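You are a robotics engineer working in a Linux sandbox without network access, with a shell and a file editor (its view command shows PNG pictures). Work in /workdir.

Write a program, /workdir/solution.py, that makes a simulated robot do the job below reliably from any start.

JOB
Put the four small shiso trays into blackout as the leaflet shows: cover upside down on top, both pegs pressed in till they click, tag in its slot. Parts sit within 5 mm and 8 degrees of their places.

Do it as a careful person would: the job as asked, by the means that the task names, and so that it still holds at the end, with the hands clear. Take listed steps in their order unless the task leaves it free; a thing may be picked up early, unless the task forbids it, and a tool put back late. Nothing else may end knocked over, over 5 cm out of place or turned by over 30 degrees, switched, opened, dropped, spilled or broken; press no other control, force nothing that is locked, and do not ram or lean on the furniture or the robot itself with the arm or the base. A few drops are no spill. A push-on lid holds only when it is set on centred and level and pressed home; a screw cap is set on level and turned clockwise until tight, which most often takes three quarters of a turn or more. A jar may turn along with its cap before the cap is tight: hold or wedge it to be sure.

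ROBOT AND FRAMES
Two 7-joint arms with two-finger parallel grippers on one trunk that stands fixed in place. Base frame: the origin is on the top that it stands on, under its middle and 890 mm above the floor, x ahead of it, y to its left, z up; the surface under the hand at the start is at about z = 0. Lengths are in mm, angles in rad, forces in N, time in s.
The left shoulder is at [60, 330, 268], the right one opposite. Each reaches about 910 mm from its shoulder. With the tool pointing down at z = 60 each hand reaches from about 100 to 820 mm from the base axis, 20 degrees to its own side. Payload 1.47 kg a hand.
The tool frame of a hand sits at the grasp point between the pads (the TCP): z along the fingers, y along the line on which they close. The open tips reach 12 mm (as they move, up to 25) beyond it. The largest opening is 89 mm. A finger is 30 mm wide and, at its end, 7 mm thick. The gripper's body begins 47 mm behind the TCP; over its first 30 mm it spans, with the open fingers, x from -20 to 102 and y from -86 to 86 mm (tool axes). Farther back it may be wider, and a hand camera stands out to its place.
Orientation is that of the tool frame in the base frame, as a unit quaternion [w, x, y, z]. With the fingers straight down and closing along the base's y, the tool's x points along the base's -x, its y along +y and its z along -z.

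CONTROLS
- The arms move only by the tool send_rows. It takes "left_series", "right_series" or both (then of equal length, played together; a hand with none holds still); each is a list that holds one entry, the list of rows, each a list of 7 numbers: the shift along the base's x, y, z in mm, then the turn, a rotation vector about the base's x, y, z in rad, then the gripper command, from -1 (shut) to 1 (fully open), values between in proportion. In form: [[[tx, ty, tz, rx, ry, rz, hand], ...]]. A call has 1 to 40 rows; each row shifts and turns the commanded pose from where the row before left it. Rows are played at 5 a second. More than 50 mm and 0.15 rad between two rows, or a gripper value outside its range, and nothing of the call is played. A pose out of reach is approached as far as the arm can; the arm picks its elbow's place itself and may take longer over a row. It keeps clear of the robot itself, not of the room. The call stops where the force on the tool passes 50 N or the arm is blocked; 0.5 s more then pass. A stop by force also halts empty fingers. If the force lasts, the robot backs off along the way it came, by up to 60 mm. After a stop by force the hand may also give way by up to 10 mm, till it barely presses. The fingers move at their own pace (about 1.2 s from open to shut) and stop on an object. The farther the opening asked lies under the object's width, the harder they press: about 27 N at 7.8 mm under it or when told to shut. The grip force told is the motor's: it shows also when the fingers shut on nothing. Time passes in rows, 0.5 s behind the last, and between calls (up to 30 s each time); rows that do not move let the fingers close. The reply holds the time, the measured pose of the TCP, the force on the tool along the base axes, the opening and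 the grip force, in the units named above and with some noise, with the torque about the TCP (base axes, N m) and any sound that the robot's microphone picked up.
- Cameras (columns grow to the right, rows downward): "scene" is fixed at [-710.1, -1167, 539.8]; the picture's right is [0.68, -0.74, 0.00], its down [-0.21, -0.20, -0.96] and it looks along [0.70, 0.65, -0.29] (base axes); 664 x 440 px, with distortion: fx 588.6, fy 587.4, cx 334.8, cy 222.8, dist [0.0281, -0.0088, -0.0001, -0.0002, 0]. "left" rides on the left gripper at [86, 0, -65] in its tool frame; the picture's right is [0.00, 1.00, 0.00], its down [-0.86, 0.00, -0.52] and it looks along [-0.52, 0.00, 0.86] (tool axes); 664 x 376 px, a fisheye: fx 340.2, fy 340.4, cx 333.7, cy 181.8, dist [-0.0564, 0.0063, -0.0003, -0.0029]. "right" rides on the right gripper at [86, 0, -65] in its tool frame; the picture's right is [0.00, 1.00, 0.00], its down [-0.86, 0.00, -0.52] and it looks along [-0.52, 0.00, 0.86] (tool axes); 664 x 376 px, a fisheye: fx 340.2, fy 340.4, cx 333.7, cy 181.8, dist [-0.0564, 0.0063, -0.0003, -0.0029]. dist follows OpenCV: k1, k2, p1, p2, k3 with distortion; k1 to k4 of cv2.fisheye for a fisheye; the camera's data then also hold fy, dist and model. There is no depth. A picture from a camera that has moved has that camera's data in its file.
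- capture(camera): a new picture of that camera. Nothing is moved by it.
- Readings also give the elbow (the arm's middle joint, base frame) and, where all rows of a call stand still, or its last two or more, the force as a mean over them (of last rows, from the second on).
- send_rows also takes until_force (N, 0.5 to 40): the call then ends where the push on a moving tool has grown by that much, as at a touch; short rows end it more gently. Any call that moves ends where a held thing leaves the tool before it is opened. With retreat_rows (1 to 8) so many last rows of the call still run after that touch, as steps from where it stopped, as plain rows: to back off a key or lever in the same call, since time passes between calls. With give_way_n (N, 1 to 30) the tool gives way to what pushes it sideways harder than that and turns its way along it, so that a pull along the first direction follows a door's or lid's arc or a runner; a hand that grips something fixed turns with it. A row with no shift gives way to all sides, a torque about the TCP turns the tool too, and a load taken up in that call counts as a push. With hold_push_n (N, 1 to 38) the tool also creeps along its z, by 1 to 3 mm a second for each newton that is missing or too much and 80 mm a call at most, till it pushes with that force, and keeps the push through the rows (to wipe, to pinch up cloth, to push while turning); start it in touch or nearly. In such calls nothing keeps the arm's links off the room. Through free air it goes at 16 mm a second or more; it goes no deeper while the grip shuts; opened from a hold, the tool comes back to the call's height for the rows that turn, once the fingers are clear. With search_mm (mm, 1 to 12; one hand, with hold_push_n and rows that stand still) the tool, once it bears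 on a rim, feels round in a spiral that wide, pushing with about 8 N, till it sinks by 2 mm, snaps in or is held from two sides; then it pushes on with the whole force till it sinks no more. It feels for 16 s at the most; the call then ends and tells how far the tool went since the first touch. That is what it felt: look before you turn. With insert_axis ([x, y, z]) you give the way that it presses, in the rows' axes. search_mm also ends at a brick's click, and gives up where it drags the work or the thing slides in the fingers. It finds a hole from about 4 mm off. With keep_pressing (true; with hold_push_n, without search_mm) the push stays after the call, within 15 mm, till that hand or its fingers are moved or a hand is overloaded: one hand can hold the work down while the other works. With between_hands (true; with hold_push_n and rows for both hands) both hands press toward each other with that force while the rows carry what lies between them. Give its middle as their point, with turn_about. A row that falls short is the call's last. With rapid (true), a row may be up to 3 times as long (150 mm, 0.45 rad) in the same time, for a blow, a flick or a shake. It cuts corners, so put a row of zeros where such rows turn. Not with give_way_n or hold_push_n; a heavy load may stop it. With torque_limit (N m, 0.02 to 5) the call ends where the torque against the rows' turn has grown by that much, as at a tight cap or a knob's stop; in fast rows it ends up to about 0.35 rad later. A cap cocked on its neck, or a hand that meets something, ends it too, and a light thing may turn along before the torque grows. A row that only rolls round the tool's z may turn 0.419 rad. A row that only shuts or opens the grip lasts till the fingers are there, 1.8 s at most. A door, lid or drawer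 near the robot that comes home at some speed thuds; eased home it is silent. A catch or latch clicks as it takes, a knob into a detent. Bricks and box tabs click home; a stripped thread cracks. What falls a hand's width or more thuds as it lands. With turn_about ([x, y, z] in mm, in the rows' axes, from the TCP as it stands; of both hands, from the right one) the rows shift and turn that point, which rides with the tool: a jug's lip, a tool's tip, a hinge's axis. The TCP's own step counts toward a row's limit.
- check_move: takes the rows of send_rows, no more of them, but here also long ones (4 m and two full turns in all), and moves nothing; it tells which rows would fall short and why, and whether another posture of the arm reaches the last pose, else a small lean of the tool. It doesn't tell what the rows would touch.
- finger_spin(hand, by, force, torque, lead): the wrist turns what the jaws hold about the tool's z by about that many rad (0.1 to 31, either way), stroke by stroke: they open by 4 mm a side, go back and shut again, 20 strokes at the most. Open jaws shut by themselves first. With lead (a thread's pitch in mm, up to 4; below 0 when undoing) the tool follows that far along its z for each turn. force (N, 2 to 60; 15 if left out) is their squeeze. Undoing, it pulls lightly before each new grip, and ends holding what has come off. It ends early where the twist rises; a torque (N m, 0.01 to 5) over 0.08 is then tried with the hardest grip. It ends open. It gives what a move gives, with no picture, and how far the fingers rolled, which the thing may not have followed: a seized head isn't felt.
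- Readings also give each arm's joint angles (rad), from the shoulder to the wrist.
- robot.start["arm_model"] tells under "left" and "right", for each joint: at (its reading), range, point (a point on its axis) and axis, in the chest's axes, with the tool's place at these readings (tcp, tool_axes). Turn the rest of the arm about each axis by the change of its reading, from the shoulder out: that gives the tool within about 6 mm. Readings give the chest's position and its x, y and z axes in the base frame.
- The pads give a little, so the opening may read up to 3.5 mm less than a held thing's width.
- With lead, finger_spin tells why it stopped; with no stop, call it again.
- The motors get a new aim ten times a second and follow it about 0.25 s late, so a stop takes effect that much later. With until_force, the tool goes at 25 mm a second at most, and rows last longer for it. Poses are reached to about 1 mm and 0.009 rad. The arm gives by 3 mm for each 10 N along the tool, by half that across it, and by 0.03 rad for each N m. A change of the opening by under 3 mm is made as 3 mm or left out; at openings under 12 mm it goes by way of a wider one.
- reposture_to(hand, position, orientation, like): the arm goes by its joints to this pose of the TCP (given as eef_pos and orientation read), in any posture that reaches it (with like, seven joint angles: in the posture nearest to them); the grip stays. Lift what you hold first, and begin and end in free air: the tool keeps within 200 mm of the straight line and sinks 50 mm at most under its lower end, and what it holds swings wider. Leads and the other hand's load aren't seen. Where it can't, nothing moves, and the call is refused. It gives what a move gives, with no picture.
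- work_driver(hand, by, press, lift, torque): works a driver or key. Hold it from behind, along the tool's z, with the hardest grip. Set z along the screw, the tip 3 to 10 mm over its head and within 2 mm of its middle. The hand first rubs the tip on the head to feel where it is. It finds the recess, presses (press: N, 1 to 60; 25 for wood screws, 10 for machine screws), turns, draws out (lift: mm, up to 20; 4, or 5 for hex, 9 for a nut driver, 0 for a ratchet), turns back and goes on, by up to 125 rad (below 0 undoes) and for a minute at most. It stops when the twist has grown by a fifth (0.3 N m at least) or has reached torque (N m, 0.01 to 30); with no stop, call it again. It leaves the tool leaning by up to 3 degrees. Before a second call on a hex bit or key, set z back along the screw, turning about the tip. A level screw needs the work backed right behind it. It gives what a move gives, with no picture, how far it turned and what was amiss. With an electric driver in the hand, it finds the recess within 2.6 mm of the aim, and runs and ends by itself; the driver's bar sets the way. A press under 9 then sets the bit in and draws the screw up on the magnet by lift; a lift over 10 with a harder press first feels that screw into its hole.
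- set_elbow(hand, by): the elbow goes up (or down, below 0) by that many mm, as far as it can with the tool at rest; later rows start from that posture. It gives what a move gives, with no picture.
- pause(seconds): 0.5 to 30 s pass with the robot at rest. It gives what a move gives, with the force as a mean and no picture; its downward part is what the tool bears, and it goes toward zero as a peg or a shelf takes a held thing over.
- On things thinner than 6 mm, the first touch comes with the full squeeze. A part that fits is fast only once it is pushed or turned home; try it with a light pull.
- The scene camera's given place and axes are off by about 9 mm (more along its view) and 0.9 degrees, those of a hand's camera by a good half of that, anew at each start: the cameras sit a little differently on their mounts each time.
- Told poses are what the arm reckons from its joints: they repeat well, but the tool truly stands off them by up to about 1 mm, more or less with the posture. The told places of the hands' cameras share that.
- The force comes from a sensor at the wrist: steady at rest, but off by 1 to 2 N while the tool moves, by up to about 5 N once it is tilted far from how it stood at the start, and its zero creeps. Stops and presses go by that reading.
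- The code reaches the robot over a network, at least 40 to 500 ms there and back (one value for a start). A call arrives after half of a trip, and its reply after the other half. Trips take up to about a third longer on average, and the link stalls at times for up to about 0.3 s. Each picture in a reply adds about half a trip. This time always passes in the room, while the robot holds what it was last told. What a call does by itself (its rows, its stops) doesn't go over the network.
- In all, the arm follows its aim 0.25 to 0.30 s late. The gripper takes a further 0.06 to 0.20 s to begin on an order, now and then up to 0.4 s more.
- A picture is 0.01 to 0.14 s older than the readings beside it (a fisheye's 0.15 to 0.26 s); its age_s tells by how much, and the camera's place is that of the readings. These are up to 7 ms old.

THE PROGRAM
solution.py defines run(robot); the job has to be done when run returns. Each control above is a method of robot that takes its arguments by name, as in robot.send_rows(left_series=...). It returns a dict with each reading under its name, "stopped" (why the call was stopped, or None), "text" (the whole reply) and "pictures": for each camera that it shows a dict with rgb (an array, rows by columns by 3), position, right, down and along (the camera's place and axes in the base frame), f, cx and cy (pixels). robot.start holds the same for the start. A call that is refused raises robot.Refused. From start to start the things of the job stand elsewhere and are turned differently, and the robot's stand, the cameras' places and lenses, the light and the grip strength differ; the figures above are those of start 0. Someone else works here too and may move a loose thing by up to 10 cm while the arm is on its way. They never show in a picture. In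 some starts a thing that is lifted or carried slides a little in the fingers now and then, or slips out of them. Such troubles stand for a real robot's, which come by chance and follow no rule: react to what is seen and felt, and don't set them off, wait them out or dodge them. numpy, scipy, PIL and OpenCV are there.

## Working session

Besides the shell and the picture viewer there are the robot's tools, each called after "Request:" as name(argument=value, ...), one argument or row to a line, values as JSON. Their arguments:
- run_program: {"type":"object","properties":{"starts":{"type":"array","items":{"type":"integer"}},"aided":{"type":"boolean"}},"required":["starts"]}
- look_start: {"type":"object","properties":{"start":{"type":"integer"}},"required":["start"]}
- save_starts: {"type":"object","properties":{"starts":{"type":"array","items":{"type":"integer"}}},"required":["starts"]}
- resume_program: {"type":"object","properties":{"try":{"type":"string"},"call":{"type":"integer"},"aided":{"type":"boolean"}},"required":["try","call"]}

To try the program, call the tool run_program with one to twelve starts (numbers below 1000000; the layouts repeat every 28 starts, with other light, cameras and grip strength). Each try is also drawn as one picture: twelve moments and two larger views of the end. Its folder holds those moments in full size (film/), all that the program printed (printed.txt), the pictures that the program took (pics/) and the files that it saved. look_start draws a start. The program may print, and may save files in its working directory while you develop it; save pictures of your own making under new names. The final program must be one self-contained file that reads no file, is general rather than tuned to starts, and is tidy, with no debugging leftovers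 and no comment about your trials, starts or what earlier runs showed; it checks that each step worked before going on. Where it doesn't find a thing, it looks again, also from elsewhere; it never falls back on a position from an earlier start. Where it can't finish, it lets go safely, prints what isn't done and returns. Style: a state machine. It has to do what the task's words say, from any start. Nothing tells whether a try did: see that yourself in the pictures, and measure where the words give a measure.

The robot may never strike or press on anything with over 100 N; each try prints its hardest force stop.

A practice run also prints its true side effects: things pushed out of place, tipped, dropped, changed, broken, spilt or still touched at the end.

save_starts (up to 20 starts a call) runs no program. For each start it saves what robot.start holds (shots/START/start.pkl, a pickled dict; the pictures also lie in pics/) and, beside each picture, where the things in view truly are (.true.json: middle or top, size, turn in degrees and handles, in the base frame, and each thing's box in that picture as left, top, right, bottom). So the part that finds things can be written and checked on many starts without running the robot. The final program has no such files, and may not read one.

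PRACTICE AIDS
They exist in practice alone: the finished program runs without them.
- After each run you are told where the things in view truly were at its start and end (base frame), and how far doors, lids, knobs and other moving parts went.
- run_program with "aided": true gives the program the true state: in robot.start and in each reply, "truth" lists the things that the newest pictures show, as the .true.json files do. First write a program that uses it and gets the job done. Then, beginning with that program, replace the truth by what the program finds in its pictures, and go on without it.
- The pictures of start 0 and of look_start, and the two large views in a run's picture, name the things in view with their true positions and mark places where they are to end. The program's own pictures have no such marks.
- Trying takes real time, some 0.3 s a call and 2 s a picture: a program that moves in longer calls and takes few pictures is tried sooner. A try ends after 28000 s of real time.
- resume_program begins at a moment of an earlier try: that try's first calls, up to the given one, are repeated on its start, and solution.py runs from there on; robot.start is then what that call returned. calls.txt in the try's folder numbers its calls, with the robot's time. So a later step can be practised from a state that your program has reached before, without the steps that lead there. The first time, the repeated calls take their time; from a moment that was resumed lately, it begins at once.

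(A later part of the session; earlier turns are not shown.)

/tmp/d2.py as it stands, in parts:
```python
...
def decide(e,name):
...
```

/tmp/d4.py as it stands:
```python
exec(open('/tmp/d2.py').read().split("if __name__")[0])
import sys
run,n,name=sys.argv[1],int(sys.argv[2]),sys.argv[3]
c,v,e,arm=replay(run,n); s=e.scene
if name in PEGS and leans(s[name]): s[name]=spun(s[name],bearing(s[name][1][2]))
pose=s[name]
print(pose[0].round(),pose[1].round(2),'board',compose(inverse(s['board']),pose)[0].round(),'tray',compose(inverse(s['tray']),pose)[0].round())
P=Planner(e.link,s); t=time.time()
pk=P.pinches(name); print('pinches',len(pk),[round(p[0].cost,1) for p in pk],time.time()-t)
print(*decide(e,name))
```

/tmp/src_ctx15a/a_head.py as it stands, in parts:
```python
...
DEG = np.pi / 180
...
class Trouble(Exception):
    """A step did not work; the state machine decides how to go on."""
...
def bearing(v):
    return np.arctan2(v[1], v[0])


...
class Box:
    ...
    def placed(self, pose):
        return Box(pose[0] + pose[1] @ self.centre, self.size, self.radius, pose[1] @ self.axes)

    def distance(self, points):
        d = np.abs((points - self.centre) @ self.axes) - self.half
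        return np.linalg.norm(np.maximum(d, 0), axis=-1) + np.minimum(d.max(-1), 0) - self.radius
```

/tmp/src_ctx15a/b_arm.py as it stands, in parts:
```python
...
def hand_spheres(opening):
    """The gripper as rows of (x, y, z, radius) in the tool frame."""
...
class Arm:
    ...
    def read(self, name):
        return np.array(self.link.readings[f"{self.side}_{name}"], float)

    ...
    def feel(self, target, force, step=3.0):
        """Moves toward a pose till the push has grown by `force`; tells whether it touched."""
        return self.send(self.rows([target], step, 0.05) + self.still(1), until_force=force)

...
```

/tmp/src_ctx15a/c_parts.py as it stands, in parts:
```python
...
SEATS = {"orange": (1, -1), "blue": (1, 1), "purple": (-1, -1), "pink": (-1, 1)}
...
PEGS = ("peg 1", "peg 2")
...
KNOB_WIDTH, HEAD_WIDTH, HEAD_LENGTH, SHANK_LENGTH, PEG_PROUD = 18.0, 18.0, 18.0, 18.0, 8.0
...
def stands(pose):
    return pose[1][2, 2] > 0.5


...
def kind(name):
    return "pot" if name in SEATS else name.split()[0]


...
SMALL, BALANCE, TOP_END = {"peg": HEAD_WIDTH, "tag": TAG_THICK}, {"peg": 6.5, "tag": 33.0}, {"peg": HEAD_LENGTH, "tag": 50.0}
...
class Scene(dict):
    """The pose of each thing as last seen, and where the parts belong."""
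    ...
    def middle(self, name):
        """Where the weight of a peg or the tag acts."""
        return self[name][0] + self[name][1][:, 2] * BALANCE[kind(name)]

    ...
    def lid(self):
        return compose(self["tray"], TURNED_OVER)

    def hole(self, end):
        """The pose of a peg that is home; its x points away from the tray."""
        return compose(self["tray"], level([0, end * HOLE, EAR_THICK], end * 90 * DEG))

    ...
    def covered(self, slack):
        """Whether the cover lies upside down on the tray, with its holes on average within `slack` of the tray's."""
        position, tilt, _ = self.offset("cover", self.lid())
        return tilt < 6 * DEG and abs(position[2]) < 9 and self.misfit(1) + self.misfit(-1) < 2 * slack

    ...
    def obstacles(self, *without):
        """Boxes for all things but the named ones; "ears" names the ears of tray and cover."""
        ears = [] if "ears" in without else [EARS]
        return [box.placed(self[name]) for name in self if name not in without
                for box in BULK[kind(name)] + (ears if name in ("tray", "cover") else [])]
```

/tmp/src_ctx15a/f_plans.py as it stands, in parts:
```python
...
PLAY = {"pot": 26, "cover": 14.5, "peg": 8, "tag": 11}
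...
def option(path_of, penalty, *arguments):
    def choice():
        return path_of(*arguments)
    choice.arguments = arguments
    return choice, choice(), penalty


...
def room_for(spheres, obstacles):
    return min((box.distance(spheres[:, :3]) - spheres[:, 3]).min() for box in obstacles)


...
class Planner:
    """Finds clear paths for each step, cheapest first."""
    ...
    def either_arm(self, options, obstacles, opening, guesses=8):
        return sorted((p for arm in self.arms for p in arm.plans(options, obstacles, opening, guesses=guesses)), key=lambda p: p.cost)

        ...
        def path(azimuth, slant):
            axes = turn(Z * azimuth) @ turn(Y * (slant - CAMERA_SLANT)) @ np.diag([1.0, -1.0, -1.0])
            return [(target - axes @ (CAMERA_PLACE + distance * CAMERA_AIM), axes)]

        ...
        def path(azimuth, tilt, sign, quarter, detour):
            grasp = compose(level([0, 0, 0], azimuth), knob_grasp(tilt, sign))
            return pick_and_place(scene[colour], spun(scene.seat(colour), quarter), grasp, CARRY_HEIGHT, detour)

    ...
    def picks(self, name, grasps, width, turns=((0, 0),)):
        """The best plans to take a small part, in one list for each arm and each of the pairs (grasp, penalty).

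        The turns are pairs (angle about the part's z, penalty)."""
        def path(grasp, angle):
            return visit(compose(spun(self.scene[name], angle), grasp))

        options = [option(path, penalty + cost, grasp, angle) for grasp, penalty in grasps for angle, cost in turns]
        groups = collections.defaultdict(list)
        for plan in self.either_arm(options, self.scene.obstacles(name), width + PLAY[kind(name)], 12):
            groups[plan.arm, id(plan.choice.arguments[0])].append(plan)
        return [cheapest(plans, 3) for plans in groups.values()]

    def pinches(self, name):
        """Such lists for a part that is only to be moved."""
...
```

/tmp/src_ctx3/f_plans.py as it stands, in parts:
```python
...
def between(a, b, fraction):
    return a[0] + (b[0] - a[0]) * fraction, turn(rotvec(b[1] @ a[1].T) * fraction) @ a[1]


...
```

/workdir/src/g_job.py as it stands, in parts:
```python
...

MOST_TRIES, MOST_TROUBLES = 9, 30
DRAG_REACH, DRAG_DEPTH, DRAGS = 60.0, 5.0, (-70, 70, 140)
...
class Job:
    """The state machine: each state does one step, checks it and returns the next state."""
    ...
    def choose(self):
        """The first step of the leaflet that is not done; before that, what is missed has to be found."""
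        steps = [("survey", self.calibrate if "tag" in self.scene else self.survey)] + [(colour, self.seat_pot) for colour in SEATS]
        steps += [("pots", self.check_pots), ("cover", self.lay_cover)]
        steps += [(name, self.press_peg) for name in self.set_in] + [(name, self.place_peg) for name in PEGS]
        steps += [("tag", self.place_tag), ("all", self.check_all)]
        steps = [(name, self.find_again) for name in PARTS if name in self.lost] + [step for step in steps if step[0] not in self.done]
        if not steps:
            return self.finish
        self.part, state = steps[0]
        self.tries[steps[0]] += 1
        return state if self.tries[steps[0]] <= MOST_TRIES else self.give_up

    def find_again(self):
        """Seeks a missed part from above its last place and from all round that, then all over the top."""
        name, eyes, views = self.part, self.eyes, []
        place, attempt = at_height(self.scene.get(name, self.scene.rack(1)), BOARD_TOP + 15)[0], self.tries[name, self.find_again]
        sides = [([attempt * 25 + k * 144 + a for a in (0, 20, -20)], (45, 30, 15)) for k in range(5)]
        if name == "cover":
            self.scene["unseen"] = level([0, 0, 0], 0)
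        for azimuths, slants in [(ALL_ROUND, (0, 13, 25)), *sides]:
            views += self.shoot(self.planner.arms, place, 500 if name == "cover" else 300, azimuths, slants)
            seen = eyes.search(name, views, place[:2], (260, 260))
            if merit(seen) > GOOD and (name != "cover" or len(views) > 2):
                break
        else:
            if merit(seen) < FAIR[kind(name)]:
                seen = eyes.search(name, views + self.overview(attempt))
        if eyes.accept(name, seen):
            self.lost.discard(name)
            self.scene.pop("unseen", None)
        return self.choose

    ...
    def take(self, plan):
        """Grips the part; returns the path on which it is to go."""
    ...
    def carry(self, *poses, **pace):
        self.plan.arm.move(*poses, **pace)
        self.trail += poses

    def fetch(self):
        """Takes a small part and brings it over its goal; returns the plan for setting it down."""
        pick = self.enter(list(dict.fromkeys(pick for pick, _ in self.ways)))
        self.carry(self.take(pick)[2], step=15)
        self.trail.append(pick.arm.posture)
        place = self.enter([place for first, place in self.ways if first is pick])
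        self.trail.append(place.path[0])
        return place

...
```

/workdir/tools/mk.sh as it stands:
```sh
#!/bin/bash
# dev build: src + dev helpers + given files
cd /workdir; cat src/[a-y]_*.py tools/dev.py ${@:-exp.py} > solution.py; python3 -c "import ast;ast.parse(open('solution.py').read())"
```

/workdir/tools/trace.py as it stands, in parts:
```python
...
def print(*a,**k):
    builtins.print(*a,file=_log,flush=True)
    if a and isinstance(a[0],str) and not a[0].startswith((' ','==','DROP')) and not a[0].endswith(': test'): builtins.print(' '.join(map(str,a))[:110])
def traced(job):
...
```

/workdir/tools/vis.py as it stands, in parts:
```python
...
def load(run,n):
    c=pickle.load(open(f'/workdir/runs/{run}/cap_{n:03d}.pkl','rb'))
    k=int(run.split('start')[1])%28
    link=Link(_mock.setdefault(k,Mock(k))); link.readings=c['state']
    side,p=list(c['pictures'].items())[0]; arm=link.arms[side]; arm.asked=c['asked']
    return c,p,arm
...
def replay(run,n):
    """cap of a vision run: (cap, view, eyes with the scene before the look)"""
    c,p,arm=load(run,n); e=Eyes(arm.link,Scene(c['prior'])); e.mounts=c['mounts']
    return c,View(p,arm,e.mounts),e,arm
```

```bash
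cd /workdir; python3 - <<'E'
def sub(p,a,b):
    s=open(p).read(); assert s.count(a)==1,(a,s.count(a)); open(p,'w').write(s.replace(a,b))
sub('src/f_plans.py','''        The turns are pairs (angle about the part's z, penalty)."""''','''        The turns are pairs (angle about the part's z, penalty). Nothing else may be in the fingers' way as they close."""''')
sub('src/f_plans.py','''        options = [option(path, penalty + cost, grasp, angle) for grasp, penalty in grasps for angle, cost in turns]
        groups = collections.defaultdict(list)
        for plan in self.either_arm(options, self.scene.obstacles(name), width + PLAY[kind(name)], 12):
''','''        obstacles, opening = self.scene.obstacles(name), width + PLAY[kind(name)]
        closing = np.vstack([hand_spheres(gap) for gap in np.linspace(HEAD_WIDTH if name in PEGS else width, opening, 3)])
        options = [option(path, penalty + cost, grasp, angle) for grasp, penalty in grasps for angle, cost in turns
                   if room_for(placed(closing, path(grasp, angle)[1]), obstacles) > -0.5]
        groups = collections.defaultdict(list)
        for plan in self.either_arm(options, obstacles, opening, 12):
''')
sub('src/g_job.py','''        self.carry(self.take(pick)[2], step=15)
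''','''        path = self.take(pick)
        if pick.arm.feel(between(path[1], path[2], 0.2), 10, step=4):
            self.fumbles[self.part] += 1
            raise Trouble(f"{self.part} does not come free")
        self.carry(path[2], step=15)
''')
E
cat /tmp/d2.py; python3 /tmp/d4.py 059_start129 11 "peg 2"; python3 /tmp/d4.py 058_start129 51 "peg 2"
```

```text
exec(open('/workdir/tools/vis.py').read())
import time
def decide(e,name):
    j=Job.__new__(Job); j.link=e.link; j.scene=e.scene; j.planner=Planner(e.link,e.scene); j.fumbles=collections.Counter(); j.part=name
    j.done=set(PEGS)-{name}
    t=time.time()
    try:
        st=j.place_tag() if name=='tag' else j.place_peg()
        w=j.ways[0]; p=w[0] if isinstance(w,tuple) else w
        return st.__name__,round(cost_of(w) if isinstance(w,tuple) else w.cost,1),p.arm.side,'open',p.opening,'tilt',round(np.arccos(min(1,-p.path[1][1][2,2]))/DEG),(((p.path[2][0]-p.path[1][0]).round(),round(p.choice.arguments[3]/DEG)) if st.__name__=='push_part' else ''),round(time.time()-t,1)
    except Unreachable: return 'NONE',round(time.time()-t,1)
if __name__=='__main__':
  for run,n,name in (('049_start96',73,'tag'),('049_start95',89,'peg 2'),('049_start100',50,'peg 2'),('049_start100',50,'peg 1'),('049_start98',86,'peg 1'),('049_start94',66,'tag'),('049_start99',64,'peg 1')):
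    c,v,e,arm=replay(run,n)
    if name in PEGS and leans(e.scene[name]): e.scene[name]=spun(e.scene[name],bearing(e.scene[name][1][2]))
    print(run,name,*decide(e,name))
[171. 585.  17.] [[ 0.   -0.62  0.78]
 [-0.   -0.78 -0.62]
 [ 1.   -0.   -0.  ]] board [-150.  353.    9.] tray [-319. -111.  -31.]
pinches 21 [np.float64(1.7), np.float64(2.1), np.float64(2.2), np.float64(2.3), np.float64(2.4), np.float64(2.5), np.float64(2.5), np.float64(2.6), np.float64(2.7), np.float64(2.7), np.float64(2.8), np.float64(2.8), np.float64(2.8), np.float64(2.8), np.float64(2.9), np.float64(2.9), np.float64(3.0), np.float64(3.0), np.float64(3.1), np.float64(3.6), np.float64(4.1)] 0.9599452018737793
[171. 585.  17.] [[ 0.   -0.62  0.78]
 [-0.   -0.78 -0.62]
 [ 1.   -0.   -0.  ]] board [-150.  353.    9.] tray [-320. -109.  -31.]
pinches 21 [np.float64(1.7), np.float64(2.1), np.float64(2.3), np.float64(2.3), np.float64(2.5), np.float64(2.5), np.float64(2.5), np.float64(2.6), np.float64(2.7), np.float64(2.7), np.float64(2.7), np.float64(2.8), np.float64(2.8), np.float64(2.8), np.float64(2.8), np.float64(2.9), np.float64(3.0), np.float64(3.0), np.float64(3.1), np.float64(3.7), np.float64(4.1)] 0.930457592010498Traceback (most recent call last):
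  File "/tmp/d4.py", line 10, in <module>
    print(*decide(e,name))
           ~~~~~~^^^^^^^^
  File "<string>", line 8, in decide
  File "<string>", line 2025, in place_peg
  File "<string>", line 2217, in examine
  File "<string>", line 2183, in enter
AttributeError: 'Job' object has no attribute 'trail'
Traceback (most recent call last):
  File "/tmp/d4.py", line 10, in <module>
    print(*decide(e,name))
           ~~~~~~^^^^^^^^
  File "<string>", line 8, in decide
  File "<string>", line 2025, in place_peg
  File "<string>", line 2217, in examine
  File "<string>", line 2183, in enter
AttributeError: 'Job' object has no attribute 'trail'
```

```bash
cd /workdir; sed -i 's/j.done=set(PEGS)-{name}/j.done=set(PEGS)-{name}; j.examine=lambda *a,**k:None/' /tmp/d2.py; python3 /tmp/d4.py 059_start129 11 "peg 2" | tail -1
cat > /tmp/d7.py <<'E'
exec(open('/tmp/d2.py').read().split("if __name__")[0])
import sys
part=int(sys.argv[1]); seen={}
for d in sorted(glob.glob('/workdir/runs/04[2-9]_start*')+glob.glob('/workdir/runs/058_start*'),reverse=True):
    run=os.path.basename(d); k=int(run.split('start')[1])%28
    if k%2!=part or k in seen or run[:3] in ('043','045','048'): continue
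    for f in sorted(glob.glob(d+'/cap_*.pkl'))[24:]:
        c=pickle.load(open(f,'rb'))
        if c['names'] and c['names'][-1] in PEGS and Scene(c['prior']).covered(60):
            n=int(f[-7:-4]); seen[k]=1
            for name in PEGS+('tag',):
                c,v,e,arm=replay(run,n)
                if name=='tag': e.scene.update({'peg 1':e.scene.hole(1),'peg 2':e.scene.hole(-1),'cover':e.scene.lid()})
                print(k,run,name,'stands' if stands(e.scene[name]) else 'lies',*decide(e,name),flush=True)
            break
E
(python3 /tmp/d7.py 0 > /tmp/o0 & python3 /tmp/d7.py 1 > /tmp/o1; wait); sort -n /tmp/o0 /tmp/o1 | grep -vE "(stands (peg_to_tray|insert_tag)|lies peg_to_tray) [012]\."; cut -d' ' -f1 /tmp/o0 /tmp/o1 | sort -nu | tr '\n' ' '
```

```text
shift_part 2.7 left open 38.03475393678622 tilt 12  10.3
0 047_start84 peg 1 lies shift_part 2.2 right open 26.0 tilt 0  0.8
0 047_start84 peg 2 lies shift_part 1.8 right open 44.0 tilt 0  0.5
1 047_start85 peg 1 lies shift_part 2.0 right open 44.0 tilt 0  0.6
1 047_start85 peg 2 lies shift_part 2.4 right open 45.102701152329146 tilt 0  0.8
2 044_start58 peg 1 lies shift_part 2.1 right open 44.0 tilt 0  0.6
4 044_start60 peg 1 lies shift_part 2.0 right open 26.0 tilt 2  8.4
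5 044_start61 peg 1 lies shift_part 2.4 left open 44.0 tilt 0  0.6
6 058_start118 peg 1 lies shift_part 2.5 right open 26.0 tilt 0  0.7
7 058_start119 peg 1 lies shift_part 2.5 right open 26.0 tilt 0  1.5
7 058_start119 peg 2 stands peg_to_tray 3.1 left open 26.0 tilt 22  1.8
8 058_start120 peg 1 lies shift_part 1.4 right open 44.0 tilt 0  0.8
8 058_start120 peg 2 lies shift_part 1.8 right open 44.0 tilt 0  0.7
9 058_start121 peg 1 lies shift_part 3.0 right open 26.0 tilt 0  2.0
10 058_start122 peg 1 lies shift_part 2.2 right open 26.0 tilt 0  0.9
10 058_start122 peg 2 lies shift_part 3.9 right open 26.0 tilt 0  2.0
12 058_start124 peg 1 lies shift_part 2.5 right open 26.0 tilt 0  1.3
13 058_start125 peg 1 lies shift_part 2.3 right open 26.0 tilt 0  7.6
17 058_start129 peg 1 lies peg_to_rack 3.7 left open 26.0 tilt 45  18.4
17 058_start129 peg 2 lies shift_part 3.2 left open 38.03475393678622 tilt 12  21.6
18 046_start74 peg 1 lies shift_part 2.2 right open 26.0 tilt 0  1.3
20 046_start76 peg 1 lies shift_part 2.9 right open 26.0 tilt 0  0.7
21 046_start77 peg 1 lies shift_part 2.8 right open 44.0 tilt 0  1.4
22 046_start78 peg 1 lies shift_part 2.8 right open 26.0 tilt 0  0.6
23 046_start79 peg 1 lies shift_part 3.0 right open 26.0 tilt 0  0.6
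23 046_start79 tag stands insert_tag 3.3 right open 14.0 tilt 50  0.3
24 042_start52 peg 1 lies shift_part 2.2 right open 26.0 tilt 0  0.6
26 047_start82 peg 2 lies shift_part 2.6 right open 45.102701152329146 tilt 0  1.7
27 042_start55 peg 1 lies shift_part 3.1 right open 26.0 tilt 0  0.5
27 042_start55 peg 2 lies shift_part 2.5 right open 44.0 tilt 0  0.5
0 1 2 3 4 5 6 7 8 9 10 11 12 13 14 15 16 17 18 19 20 21 22 23 24 25 26 27 
```

```bash
cd /workdir; python3 - <<'E'
def sub(p,a,b):
    s=open(p).read(); assert s.count(a)==1,(a,s.count(a)); open(p,'w').write(s.replace(a,b))
g='src/g_job.py'
sub(g,'MOST_TRIES, MOST_TROUBLES = 9, 30','MOST_TRIES, MOST_SEARCHES, MOST_TROUBLES = 9, 4, 30')
sub(g,'return state if self.tries[steps[0]] <= MOST_TRIES else self.give_up','return state if self.tries[steps[0]] <= (MOST_SEARCHES if self.part in self.lost else MOST_TRIES) else self.give_up')
sub(g,'''            self.lost.discard(name)
''','''            self.lost.discard(name)
            self.tries[name, self.find_again] = 0
''')
E
cat > /tmp/d8.py <<'E'
exec(open('/tmp/d2.py').read().split("if __name__")[0])
c,v,e,arm=replay('059_start129',11); s=e.scene; P=Planner(e.link,s)
print(s['peg 2'][0], s['board'][0])
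for plans in P.pinches('peg 2')[:14]:
    p=plans[0]; ob=[b for b in s.obstacles('peg 2') if b.size[2]!=8]
    print(round(p.cost,1),round(p.opening),'tilt',round(np.arccos(min(1,-p.path[1][1][2,2]))/DEG),'closing',round(bearing(p.path[1][1][:,1])/DEG),p.path[1][0].round(1),[round(room_for(placed(hand_spheres(w),p.path[1]),ob),1) for w in (p.opening,26,18)])
E
python3 /tmp/d8.py; awk '$2>905 && $2<916' runs/059_start129/calls.txt
```

```text
[170.67 584.98  17.  ] [311.93 228.32   8.  ]
1.7 38 tilt 12 closing 12 [174.5 583.4  37.7] [np.float64(4.4), np.float64(0.9), np.float64(-0.0)]
2.1 38 tilt 12 closing -168 [174.5 583.4  37.7] [np.float64(4.4), np.float64(0.9), np.float64(-0.0)]
2.2 38 tilt 0 closing 12 [175.4 578.9  35.2] [np.float64(4.1), np.float64(0.6), np.float64(-0.3)]
2.3 38 tilt 0 closing 12 [174.2 584.8  35.2] [np.float64(8.5), np.float64(6.4), np.float64(3.5)]
2.4 45 tilt 0 closing -23 [175.2 592.5  35.2] [np.float64(0.9), np.float64(3.4), np.float64(4.9)]
2.5 38 tilt 0 closing -168 [175.4 578.9  35.2] [np.float64(4.1), np.float64(0.6), np.float64(-0.3)]
2.5 38 tilt 0 closing 12 [173.2 589.7  35.2] [np.float64(5.6), np.float64(2.0), np.float64(1.0)]
2.6 38 tilt 0 closing -168 [174.2 584.8  35.2] [np.float64(8.5), np.float64(6.4), np.float64(3.5)]
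2.7 38 tilt 12 closing 12 [175.7 577.4  37.7] [np.float64(5.2), np.float64(1.6), np.float64(0.6)]
2.7 38 tilt 25 closing -168 [175.6 578.2  39.2] [np.float64(7.4), np.float64(4.4), np.float64(3.3)]
2.8 38 tilt 12 closing 12 [175.1 580.3  37.7] [np.float64(7.4), np.float64(4.4), np.float64(2.9)]
2.8 38 tilt 25 closing -168 [176.2 575.3  39.2] [np.float64(5.4), np.float64(1.8), np.float64(0.8)]
2.8 38 tilt 0 closing -168 [173.2 589.7  35.2] [np.float64(5.6), np.float64(2.0), np.float64(1.0)]
2.8 38 tilt 25 closing -168 [175.  581.2  39.2] [np.float64(7.0), np.float64(5.2), np.float64(5.2)]
491 905.1 s send_rows
492 906.5 s send_rows
493 907.9 s send_rows
494 909.6 s send_rows
495 911.0 s send_rows
496 912.9 s send_rows
497 914.1 s pause
498 914.5 s capture
```

```bash
cd /workdir; python3 - <<'E'
def sub(p,a,b):
    s=open(p).read(); assert s.count(a)==1,(a,s.count(a)); open(p,'w').write(s.replace(a,b))
sub('src/f_plans.py','''        options = [option(path, penalty + cost, grasp, angle) for grasp, penalty in grasps for angle, cost in turns
                   if room_for(placed(closing, path(grasp, angle)[1]), obstacles) > -0.5]
''','''        under = self.scene.middle(name) - Z * (SMALL[kind(name)] / 2 + 4)
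        around = [box for box in obstacles if box.distance(under) > 0]
        options = [option(path, penalty + cost + max(0, 4.5 - room) / 2.5, grasp, angle) for grasp, penalty in grasps for angle, cost in turns
                   if (room := room_for(placed(closing, path(grasp, angle)[1]), around)) > 1]
''')
E
python3 /tmp/d8.py | head -5; (python3 /tmp/d7.py 0 > /tmp/o0 & python3 /tmp/d7.py 1 > /tmp/o1; wait); sort -n /tmp/o0 /tmp/o1 | grep -vE "(stands (peg_to_tray|insert_tag)|lies peg_to_tray) [012]\."
cat > /tmp/exp_r.py <<'E'

def run(robot):
    job=traced(Job(robot)); c=pickle.load(open('/workdir/runs/059_start129/cap_010.pkl','rb'))
    job.scene.clear(); job.scene.update(c['prior']); job.eyes.mounts.update(c['mounts']); job.done|={'survey','pots','cover','peg 1',*SEATS}
    globals().update(MOST_TRIES=5,MOST_SEARCHES=1)
    for arm in job.planner.arms: arm.asked=arm.opening
    job.raise_hands=job.choose; job.run()
E
tools/mk.sh tools/trace.py tools/trace_eyes.py /tmp/exp_r.py
```

```text
[170.67 584.98  17.  ] [311.93 228.32   8.  ]
2.9 38 tilt 0 closing 12 [174.2 584.8  35.2] [np.float64(8.5), np.float64(6.4), np.float64(3.5)]
2.9 38 tilt 12 closing 12 [174.5 583.3  37.7] [np.float64(8.4), np.float64(6.9), np.float64(5.0)]
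3.0 38 tilt 25 closing -168 [175.6 578.2  39.2] [np.float64(7.4), np.float64(4.4), np.float64(3.3)]
3.1 38 tilt 0 closing -168 [174.2 584.8  35.2] [np.float64(8.5), np.float64(6.4), np.float64(3.5)]
0 047_start84 peg 1 lies shift_part 2.5 right open 26.0 tilt 0  0.6
0 047_start84 peg 2 lies shift_part 2.2 right open 44.0 tilt 0  0.6
1 047_start85 peg 1 lies shift_part 2.0 right open 44.0 tilt 0  0.6
1 047_start85 peg 2 lies shift_part 2.8 right open 45.102701152329146 tilt 0  1.7
2 044_start58 peg 1 lies shift_part 2.2 right open 44.0 tilt 0  0.7
4 044_start60 peg 1 lies shift_part 1.8 right open 26.0 tilt 2  8.8
5 044_start61 peg 1 lies shift_part 1.6 right open 44.0 tilt 0  1.0
6 058_start118 peg 1 lies shift_part 1.4 right open 26.0 tilt 0  1.2
7 058_start119 peg 1 lies shift_part 2.9 right open 26.0 tilt 0  0.8
7 058_start119 peg 2 stands peg_to_tray 3.1 left open 26.0 tilt 22  2.0
8 058_start120 peg 1 lies shift_part 2.1 right open 44.0 tilt 0  0.4
8 058_start120 peg 2 lies shift_part 1.9 right open 44.0 tilt 0  0.5
9 058_start121 peg 1 lies shift_part 3.1 right open 44.0 tilt 0  2.4
10 058_start122 peg 1 lies shift_part 2.3 right open 26.0 tilt 0  0.9
10 058_start122 peg 2 lies shift_part 3.9 right open 26.0 tilt 0  2.0
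12 058_start124 peg 1 lies shift_part 2.4 right open 26.0 tilt 0  0.6
13 058_start125 peg 1 lies shift_part 2.2 right open 26.0 tilt 0  3.8
14 058_start126 peg 1 lies shift_part 2.5 right open 44.0 tilt 0  0.7
17 058_start129 peg 1 lies peg_to_rack 4.1 left open 26.0 tilt 45  18.5
17 058_start129 peg 2 lies shift_part 4.2 left open 38.03475393678622 tilt 12  24.0
18 046_start74 peg 1 lies shift_part 2.2 right open 26.0 tilt 0  2.2
20 046_start76 peg 1 lies shift_part 2.9 right open 26.0 tilt 0  0.7
21 046_start77 peg 1 lies shift_part 3.6 right open 45.102701152329146 tilt 0  1.9
22 046_start78 peg 1 lies shift_part 2.8 right open 26.0 tilt 0  0.4
23 046_start79 peg 1 lies shift_part 2.5 right open 44.0 tilt 0  0.9
23 046_start79 tag stands insert_tag 3.3 right open 14.0 tilt 50  0.4
24 042_start52 peg 1 lies shift_part 2.4 right open 26.0 tilt 0  0.6
26 047_start82 peg 2 lies shift_part 2.7 right open 45.102701152329146 tilt 0  1.6
27 042_start55 peg 1 lies shift_part 2.8 right open 44.0 tilt 0  0.8
27 042_start55 peg 2 lies shift_part 2.4 right open 44.0 tilt 0  0.6
```

Request:
resume_program(
  try="059_start129",
  call=498,
  aided=true,
)

```text
start 129: the program ran to its end; ended at 1424 s after 277 calls; force stops 0; side effects: none; picture: runs/060_start129/film.png
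truly, at the start (base frame, mm): square watering tray middle [286.0, 259.0, 28.0], turned 1.0 degrees; small shiso tray middle [282.0, 624.0, 40.0], turned -92.0 degrees; small shiso tray middle [416.0, 480.0, 40.0], turned -1.0 degrees; small shiso tray middle [278.0, 484.0, 40.0], turned 90.0 degrees; small shiso tray middle [440.0, 721.0, 36.0], turned 10.0 degrees; square cover tray middle [244.0, -68.0, 28.0], turned -6.0 degrees; crop tag middle [184.0, 631.0, 37.0], turned -91.0 degrees; rim peg middle [172.0, 584.0, 17.0], turned -125.0 degrees; rim peg middle [118.0, 475.0, 9.0], turned -114.0 degrees; misting bottle trigger middle [269.0, 758.0, 184.0], turned to -0.0 degrees (shut 0.0, open 20.0); misting bottle middle [239.0, 763.0, 114.0], turned 170.0 degrees; blackout leaflet middle [597.0, 260.0, 133.0], turned -89.0 degrees; tray work board middle [312.0, 228.0, 17.0], turned -91.0 degrees
truly, at the end (base frame, mm): square watering tray middle [285.0, 259.0, 28.0], turned 1.0 degrees; square cover tray middle [285.0, 268.0, 68.0], turned -179.0 degrees; crop tag middle [287.0, 138.0, 51.0], turned -179.0 degrees; rim peg middle [151.0, 265.0, 54.0], turned -159.0 degrees; rim peg middle [419.0, 271.0, 54.0], turned -123.0 degrees; misting bottle trigger middle [269.0, 758.0, 184.0], turned to -0.0 degrees (shut 0.0, open 20.0); misting bottle middle [239.0, 763.0, 114.0], turned 170.0 degrees
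truly, parts that move: misting bottle trigger turns from 0 (shut) to 20 (open) degrees: -0 at the start, -0 to -0 on the way, -0 at the end
peg_to_rack: stopped (left hand): the held thing left the tool; the commanded pose is now the measured one
The blackout set is complete.
```

```bash
cd /workdir; grep -vE "GLIDE" runs/060_start129/log.txt | cut -c1-170 | awk '/== peg_to_tray peg 2/{f=1} f' | head -30; tools/mk.sh tools/trace.py tools/trace_eyes.py
```

```text
== peg_to_tray peg 2 1214.6
   plan left 2.0 tilt 45 args [[12.19, 0.0, 30.91], 0.52]
   see 15  peg 2 [183.4, 546.0, 29.0] yaw -1 tilt 0 ERR [1.4, -1.0, 0.0] ttilt 0 moved 2.2
      send_rows left 6 1231.8 [194.1, 552.1, 84.8] F [-0.2, 0.0, 0.2] w 25.9 []
      send_rows left 5 1233.8 [194.3, 551.9, 60.0] F [-0.2, -0.1, 0.3] w 25.9 []
      send_rows left 10 1237.7 [193.8, 552.1, 72.6] F [-0.2, -0.3, 0.0] w 17.5 []
   plan left 2.7 tilt 45 args [[12.19, 0.0, 30.91], 1.4]
   see 16  tray [284.4, 267.4, 48.0] yaw -89 tilt 0 ERR [-1.4, -0.6, -0.0] ttilt 0 moved 2.0
   see 16  peg 2 [152.8, 266.1, 127.2] yaw -129 tilt 2 ERR [-0.2, 0.1, 0.2] ttilt 0 moved 1.1
== seek peg 2 1248.9 [154.25 209.55 108.06]
      send_rows left 3 1253.4 [154.3, 209.0, 110.3] F [-0.1, -0.1, 0.6] w 17.5 []
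      send_rows left 5 1258.7 [154.2, 208.7, 99.9] F [0.5, 0.0, 0.5] w 17.5 []
== seek peg 2 1262.0 [149.08 253.34  97.23]
      send_rows left 5 1266.6 [149.2, 253.6, 95.3] F [0.1, -0.1, -1.6] w 17.5 ['stopped in row 5 (left hand): TOUCH']
      send_rows left 5 1272.7 [151.3, 253.5, 96.5] F [-0.5, 0.1, 1.4] w 17.5 ['stopped in row 4 (left hand): TOUCH']
      send_rows left 5 1278.8 [150.6, 254.9, 95.2] F [0.2, -0.5, -1.8] w 17.5 ['stopped in row 5 (left hand): TOUCH']
      send_rows left 5 1285.8 [149.1, 254.1, 91.4] F [0.6, -0.5, 1.0] w 17.5 ['stopped in row 8 (left hand): TOUCH']
   see 17  tray [284.2, 267.5, 48.0] yaw -89 tilt 0 ERR [-0.7, -0.4, -0.0] ttilt 0 moved 0.2
   see 17  cover [288.0, 268.5, 50.6] yaw -85 tilt 178 ERR [3.4, 0.8, 2.6] ttilt 180 moved 22.0
   see 17  peg 2 [150.6, 266.1, 60.9] yaw -129 tilt 0 ERR [-0.4, 0.1, -0.1] ttilt 4 moved 0.6
   plan right 0.3 tilt 25 args [1.57, 0.0]
   see 18  cover [284.5, 267.7, 48.0] yaw -89 tilt 180 ERR [-0.5, -0.3, 0.0] ttilt 180 moved 4.4
== press_peg peg 2 1308.1
   plan left 4.5 tilt 40 args [1.57, 0.7, 3.14]
      send_rows left 3 1332.2 [150.3, 260.7, 107.3] F [-0.2, -0.1, 1.2] w 0.0 ['stopped in row 10 (left hand): TOUCH']
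      send_rows left  1333.6 [150.2, 260.0, 106.8] F [-0.5, -0.3, 5.5] w 0.0 []
      send_rows left  1335.0 [150.6, 260.6, 105.9] F [-0.6, -0.7, 7.5] w 0.0 []
      send_rows left  1336.5 [150.4, 260.4, 104.7] F [-0.9, -0.8, 10.7] w 0.0 []
      send_rows left  1338.0 [150.2, 260.6, 102.2] F [-0.7, -2.0, 7.5] w 0.0 []
      send_rows left  1339.4 [150.6, 260.2, 100.5] F [-1.5, -1.6, 8.2] w 0.0 ['heard: snap']
```

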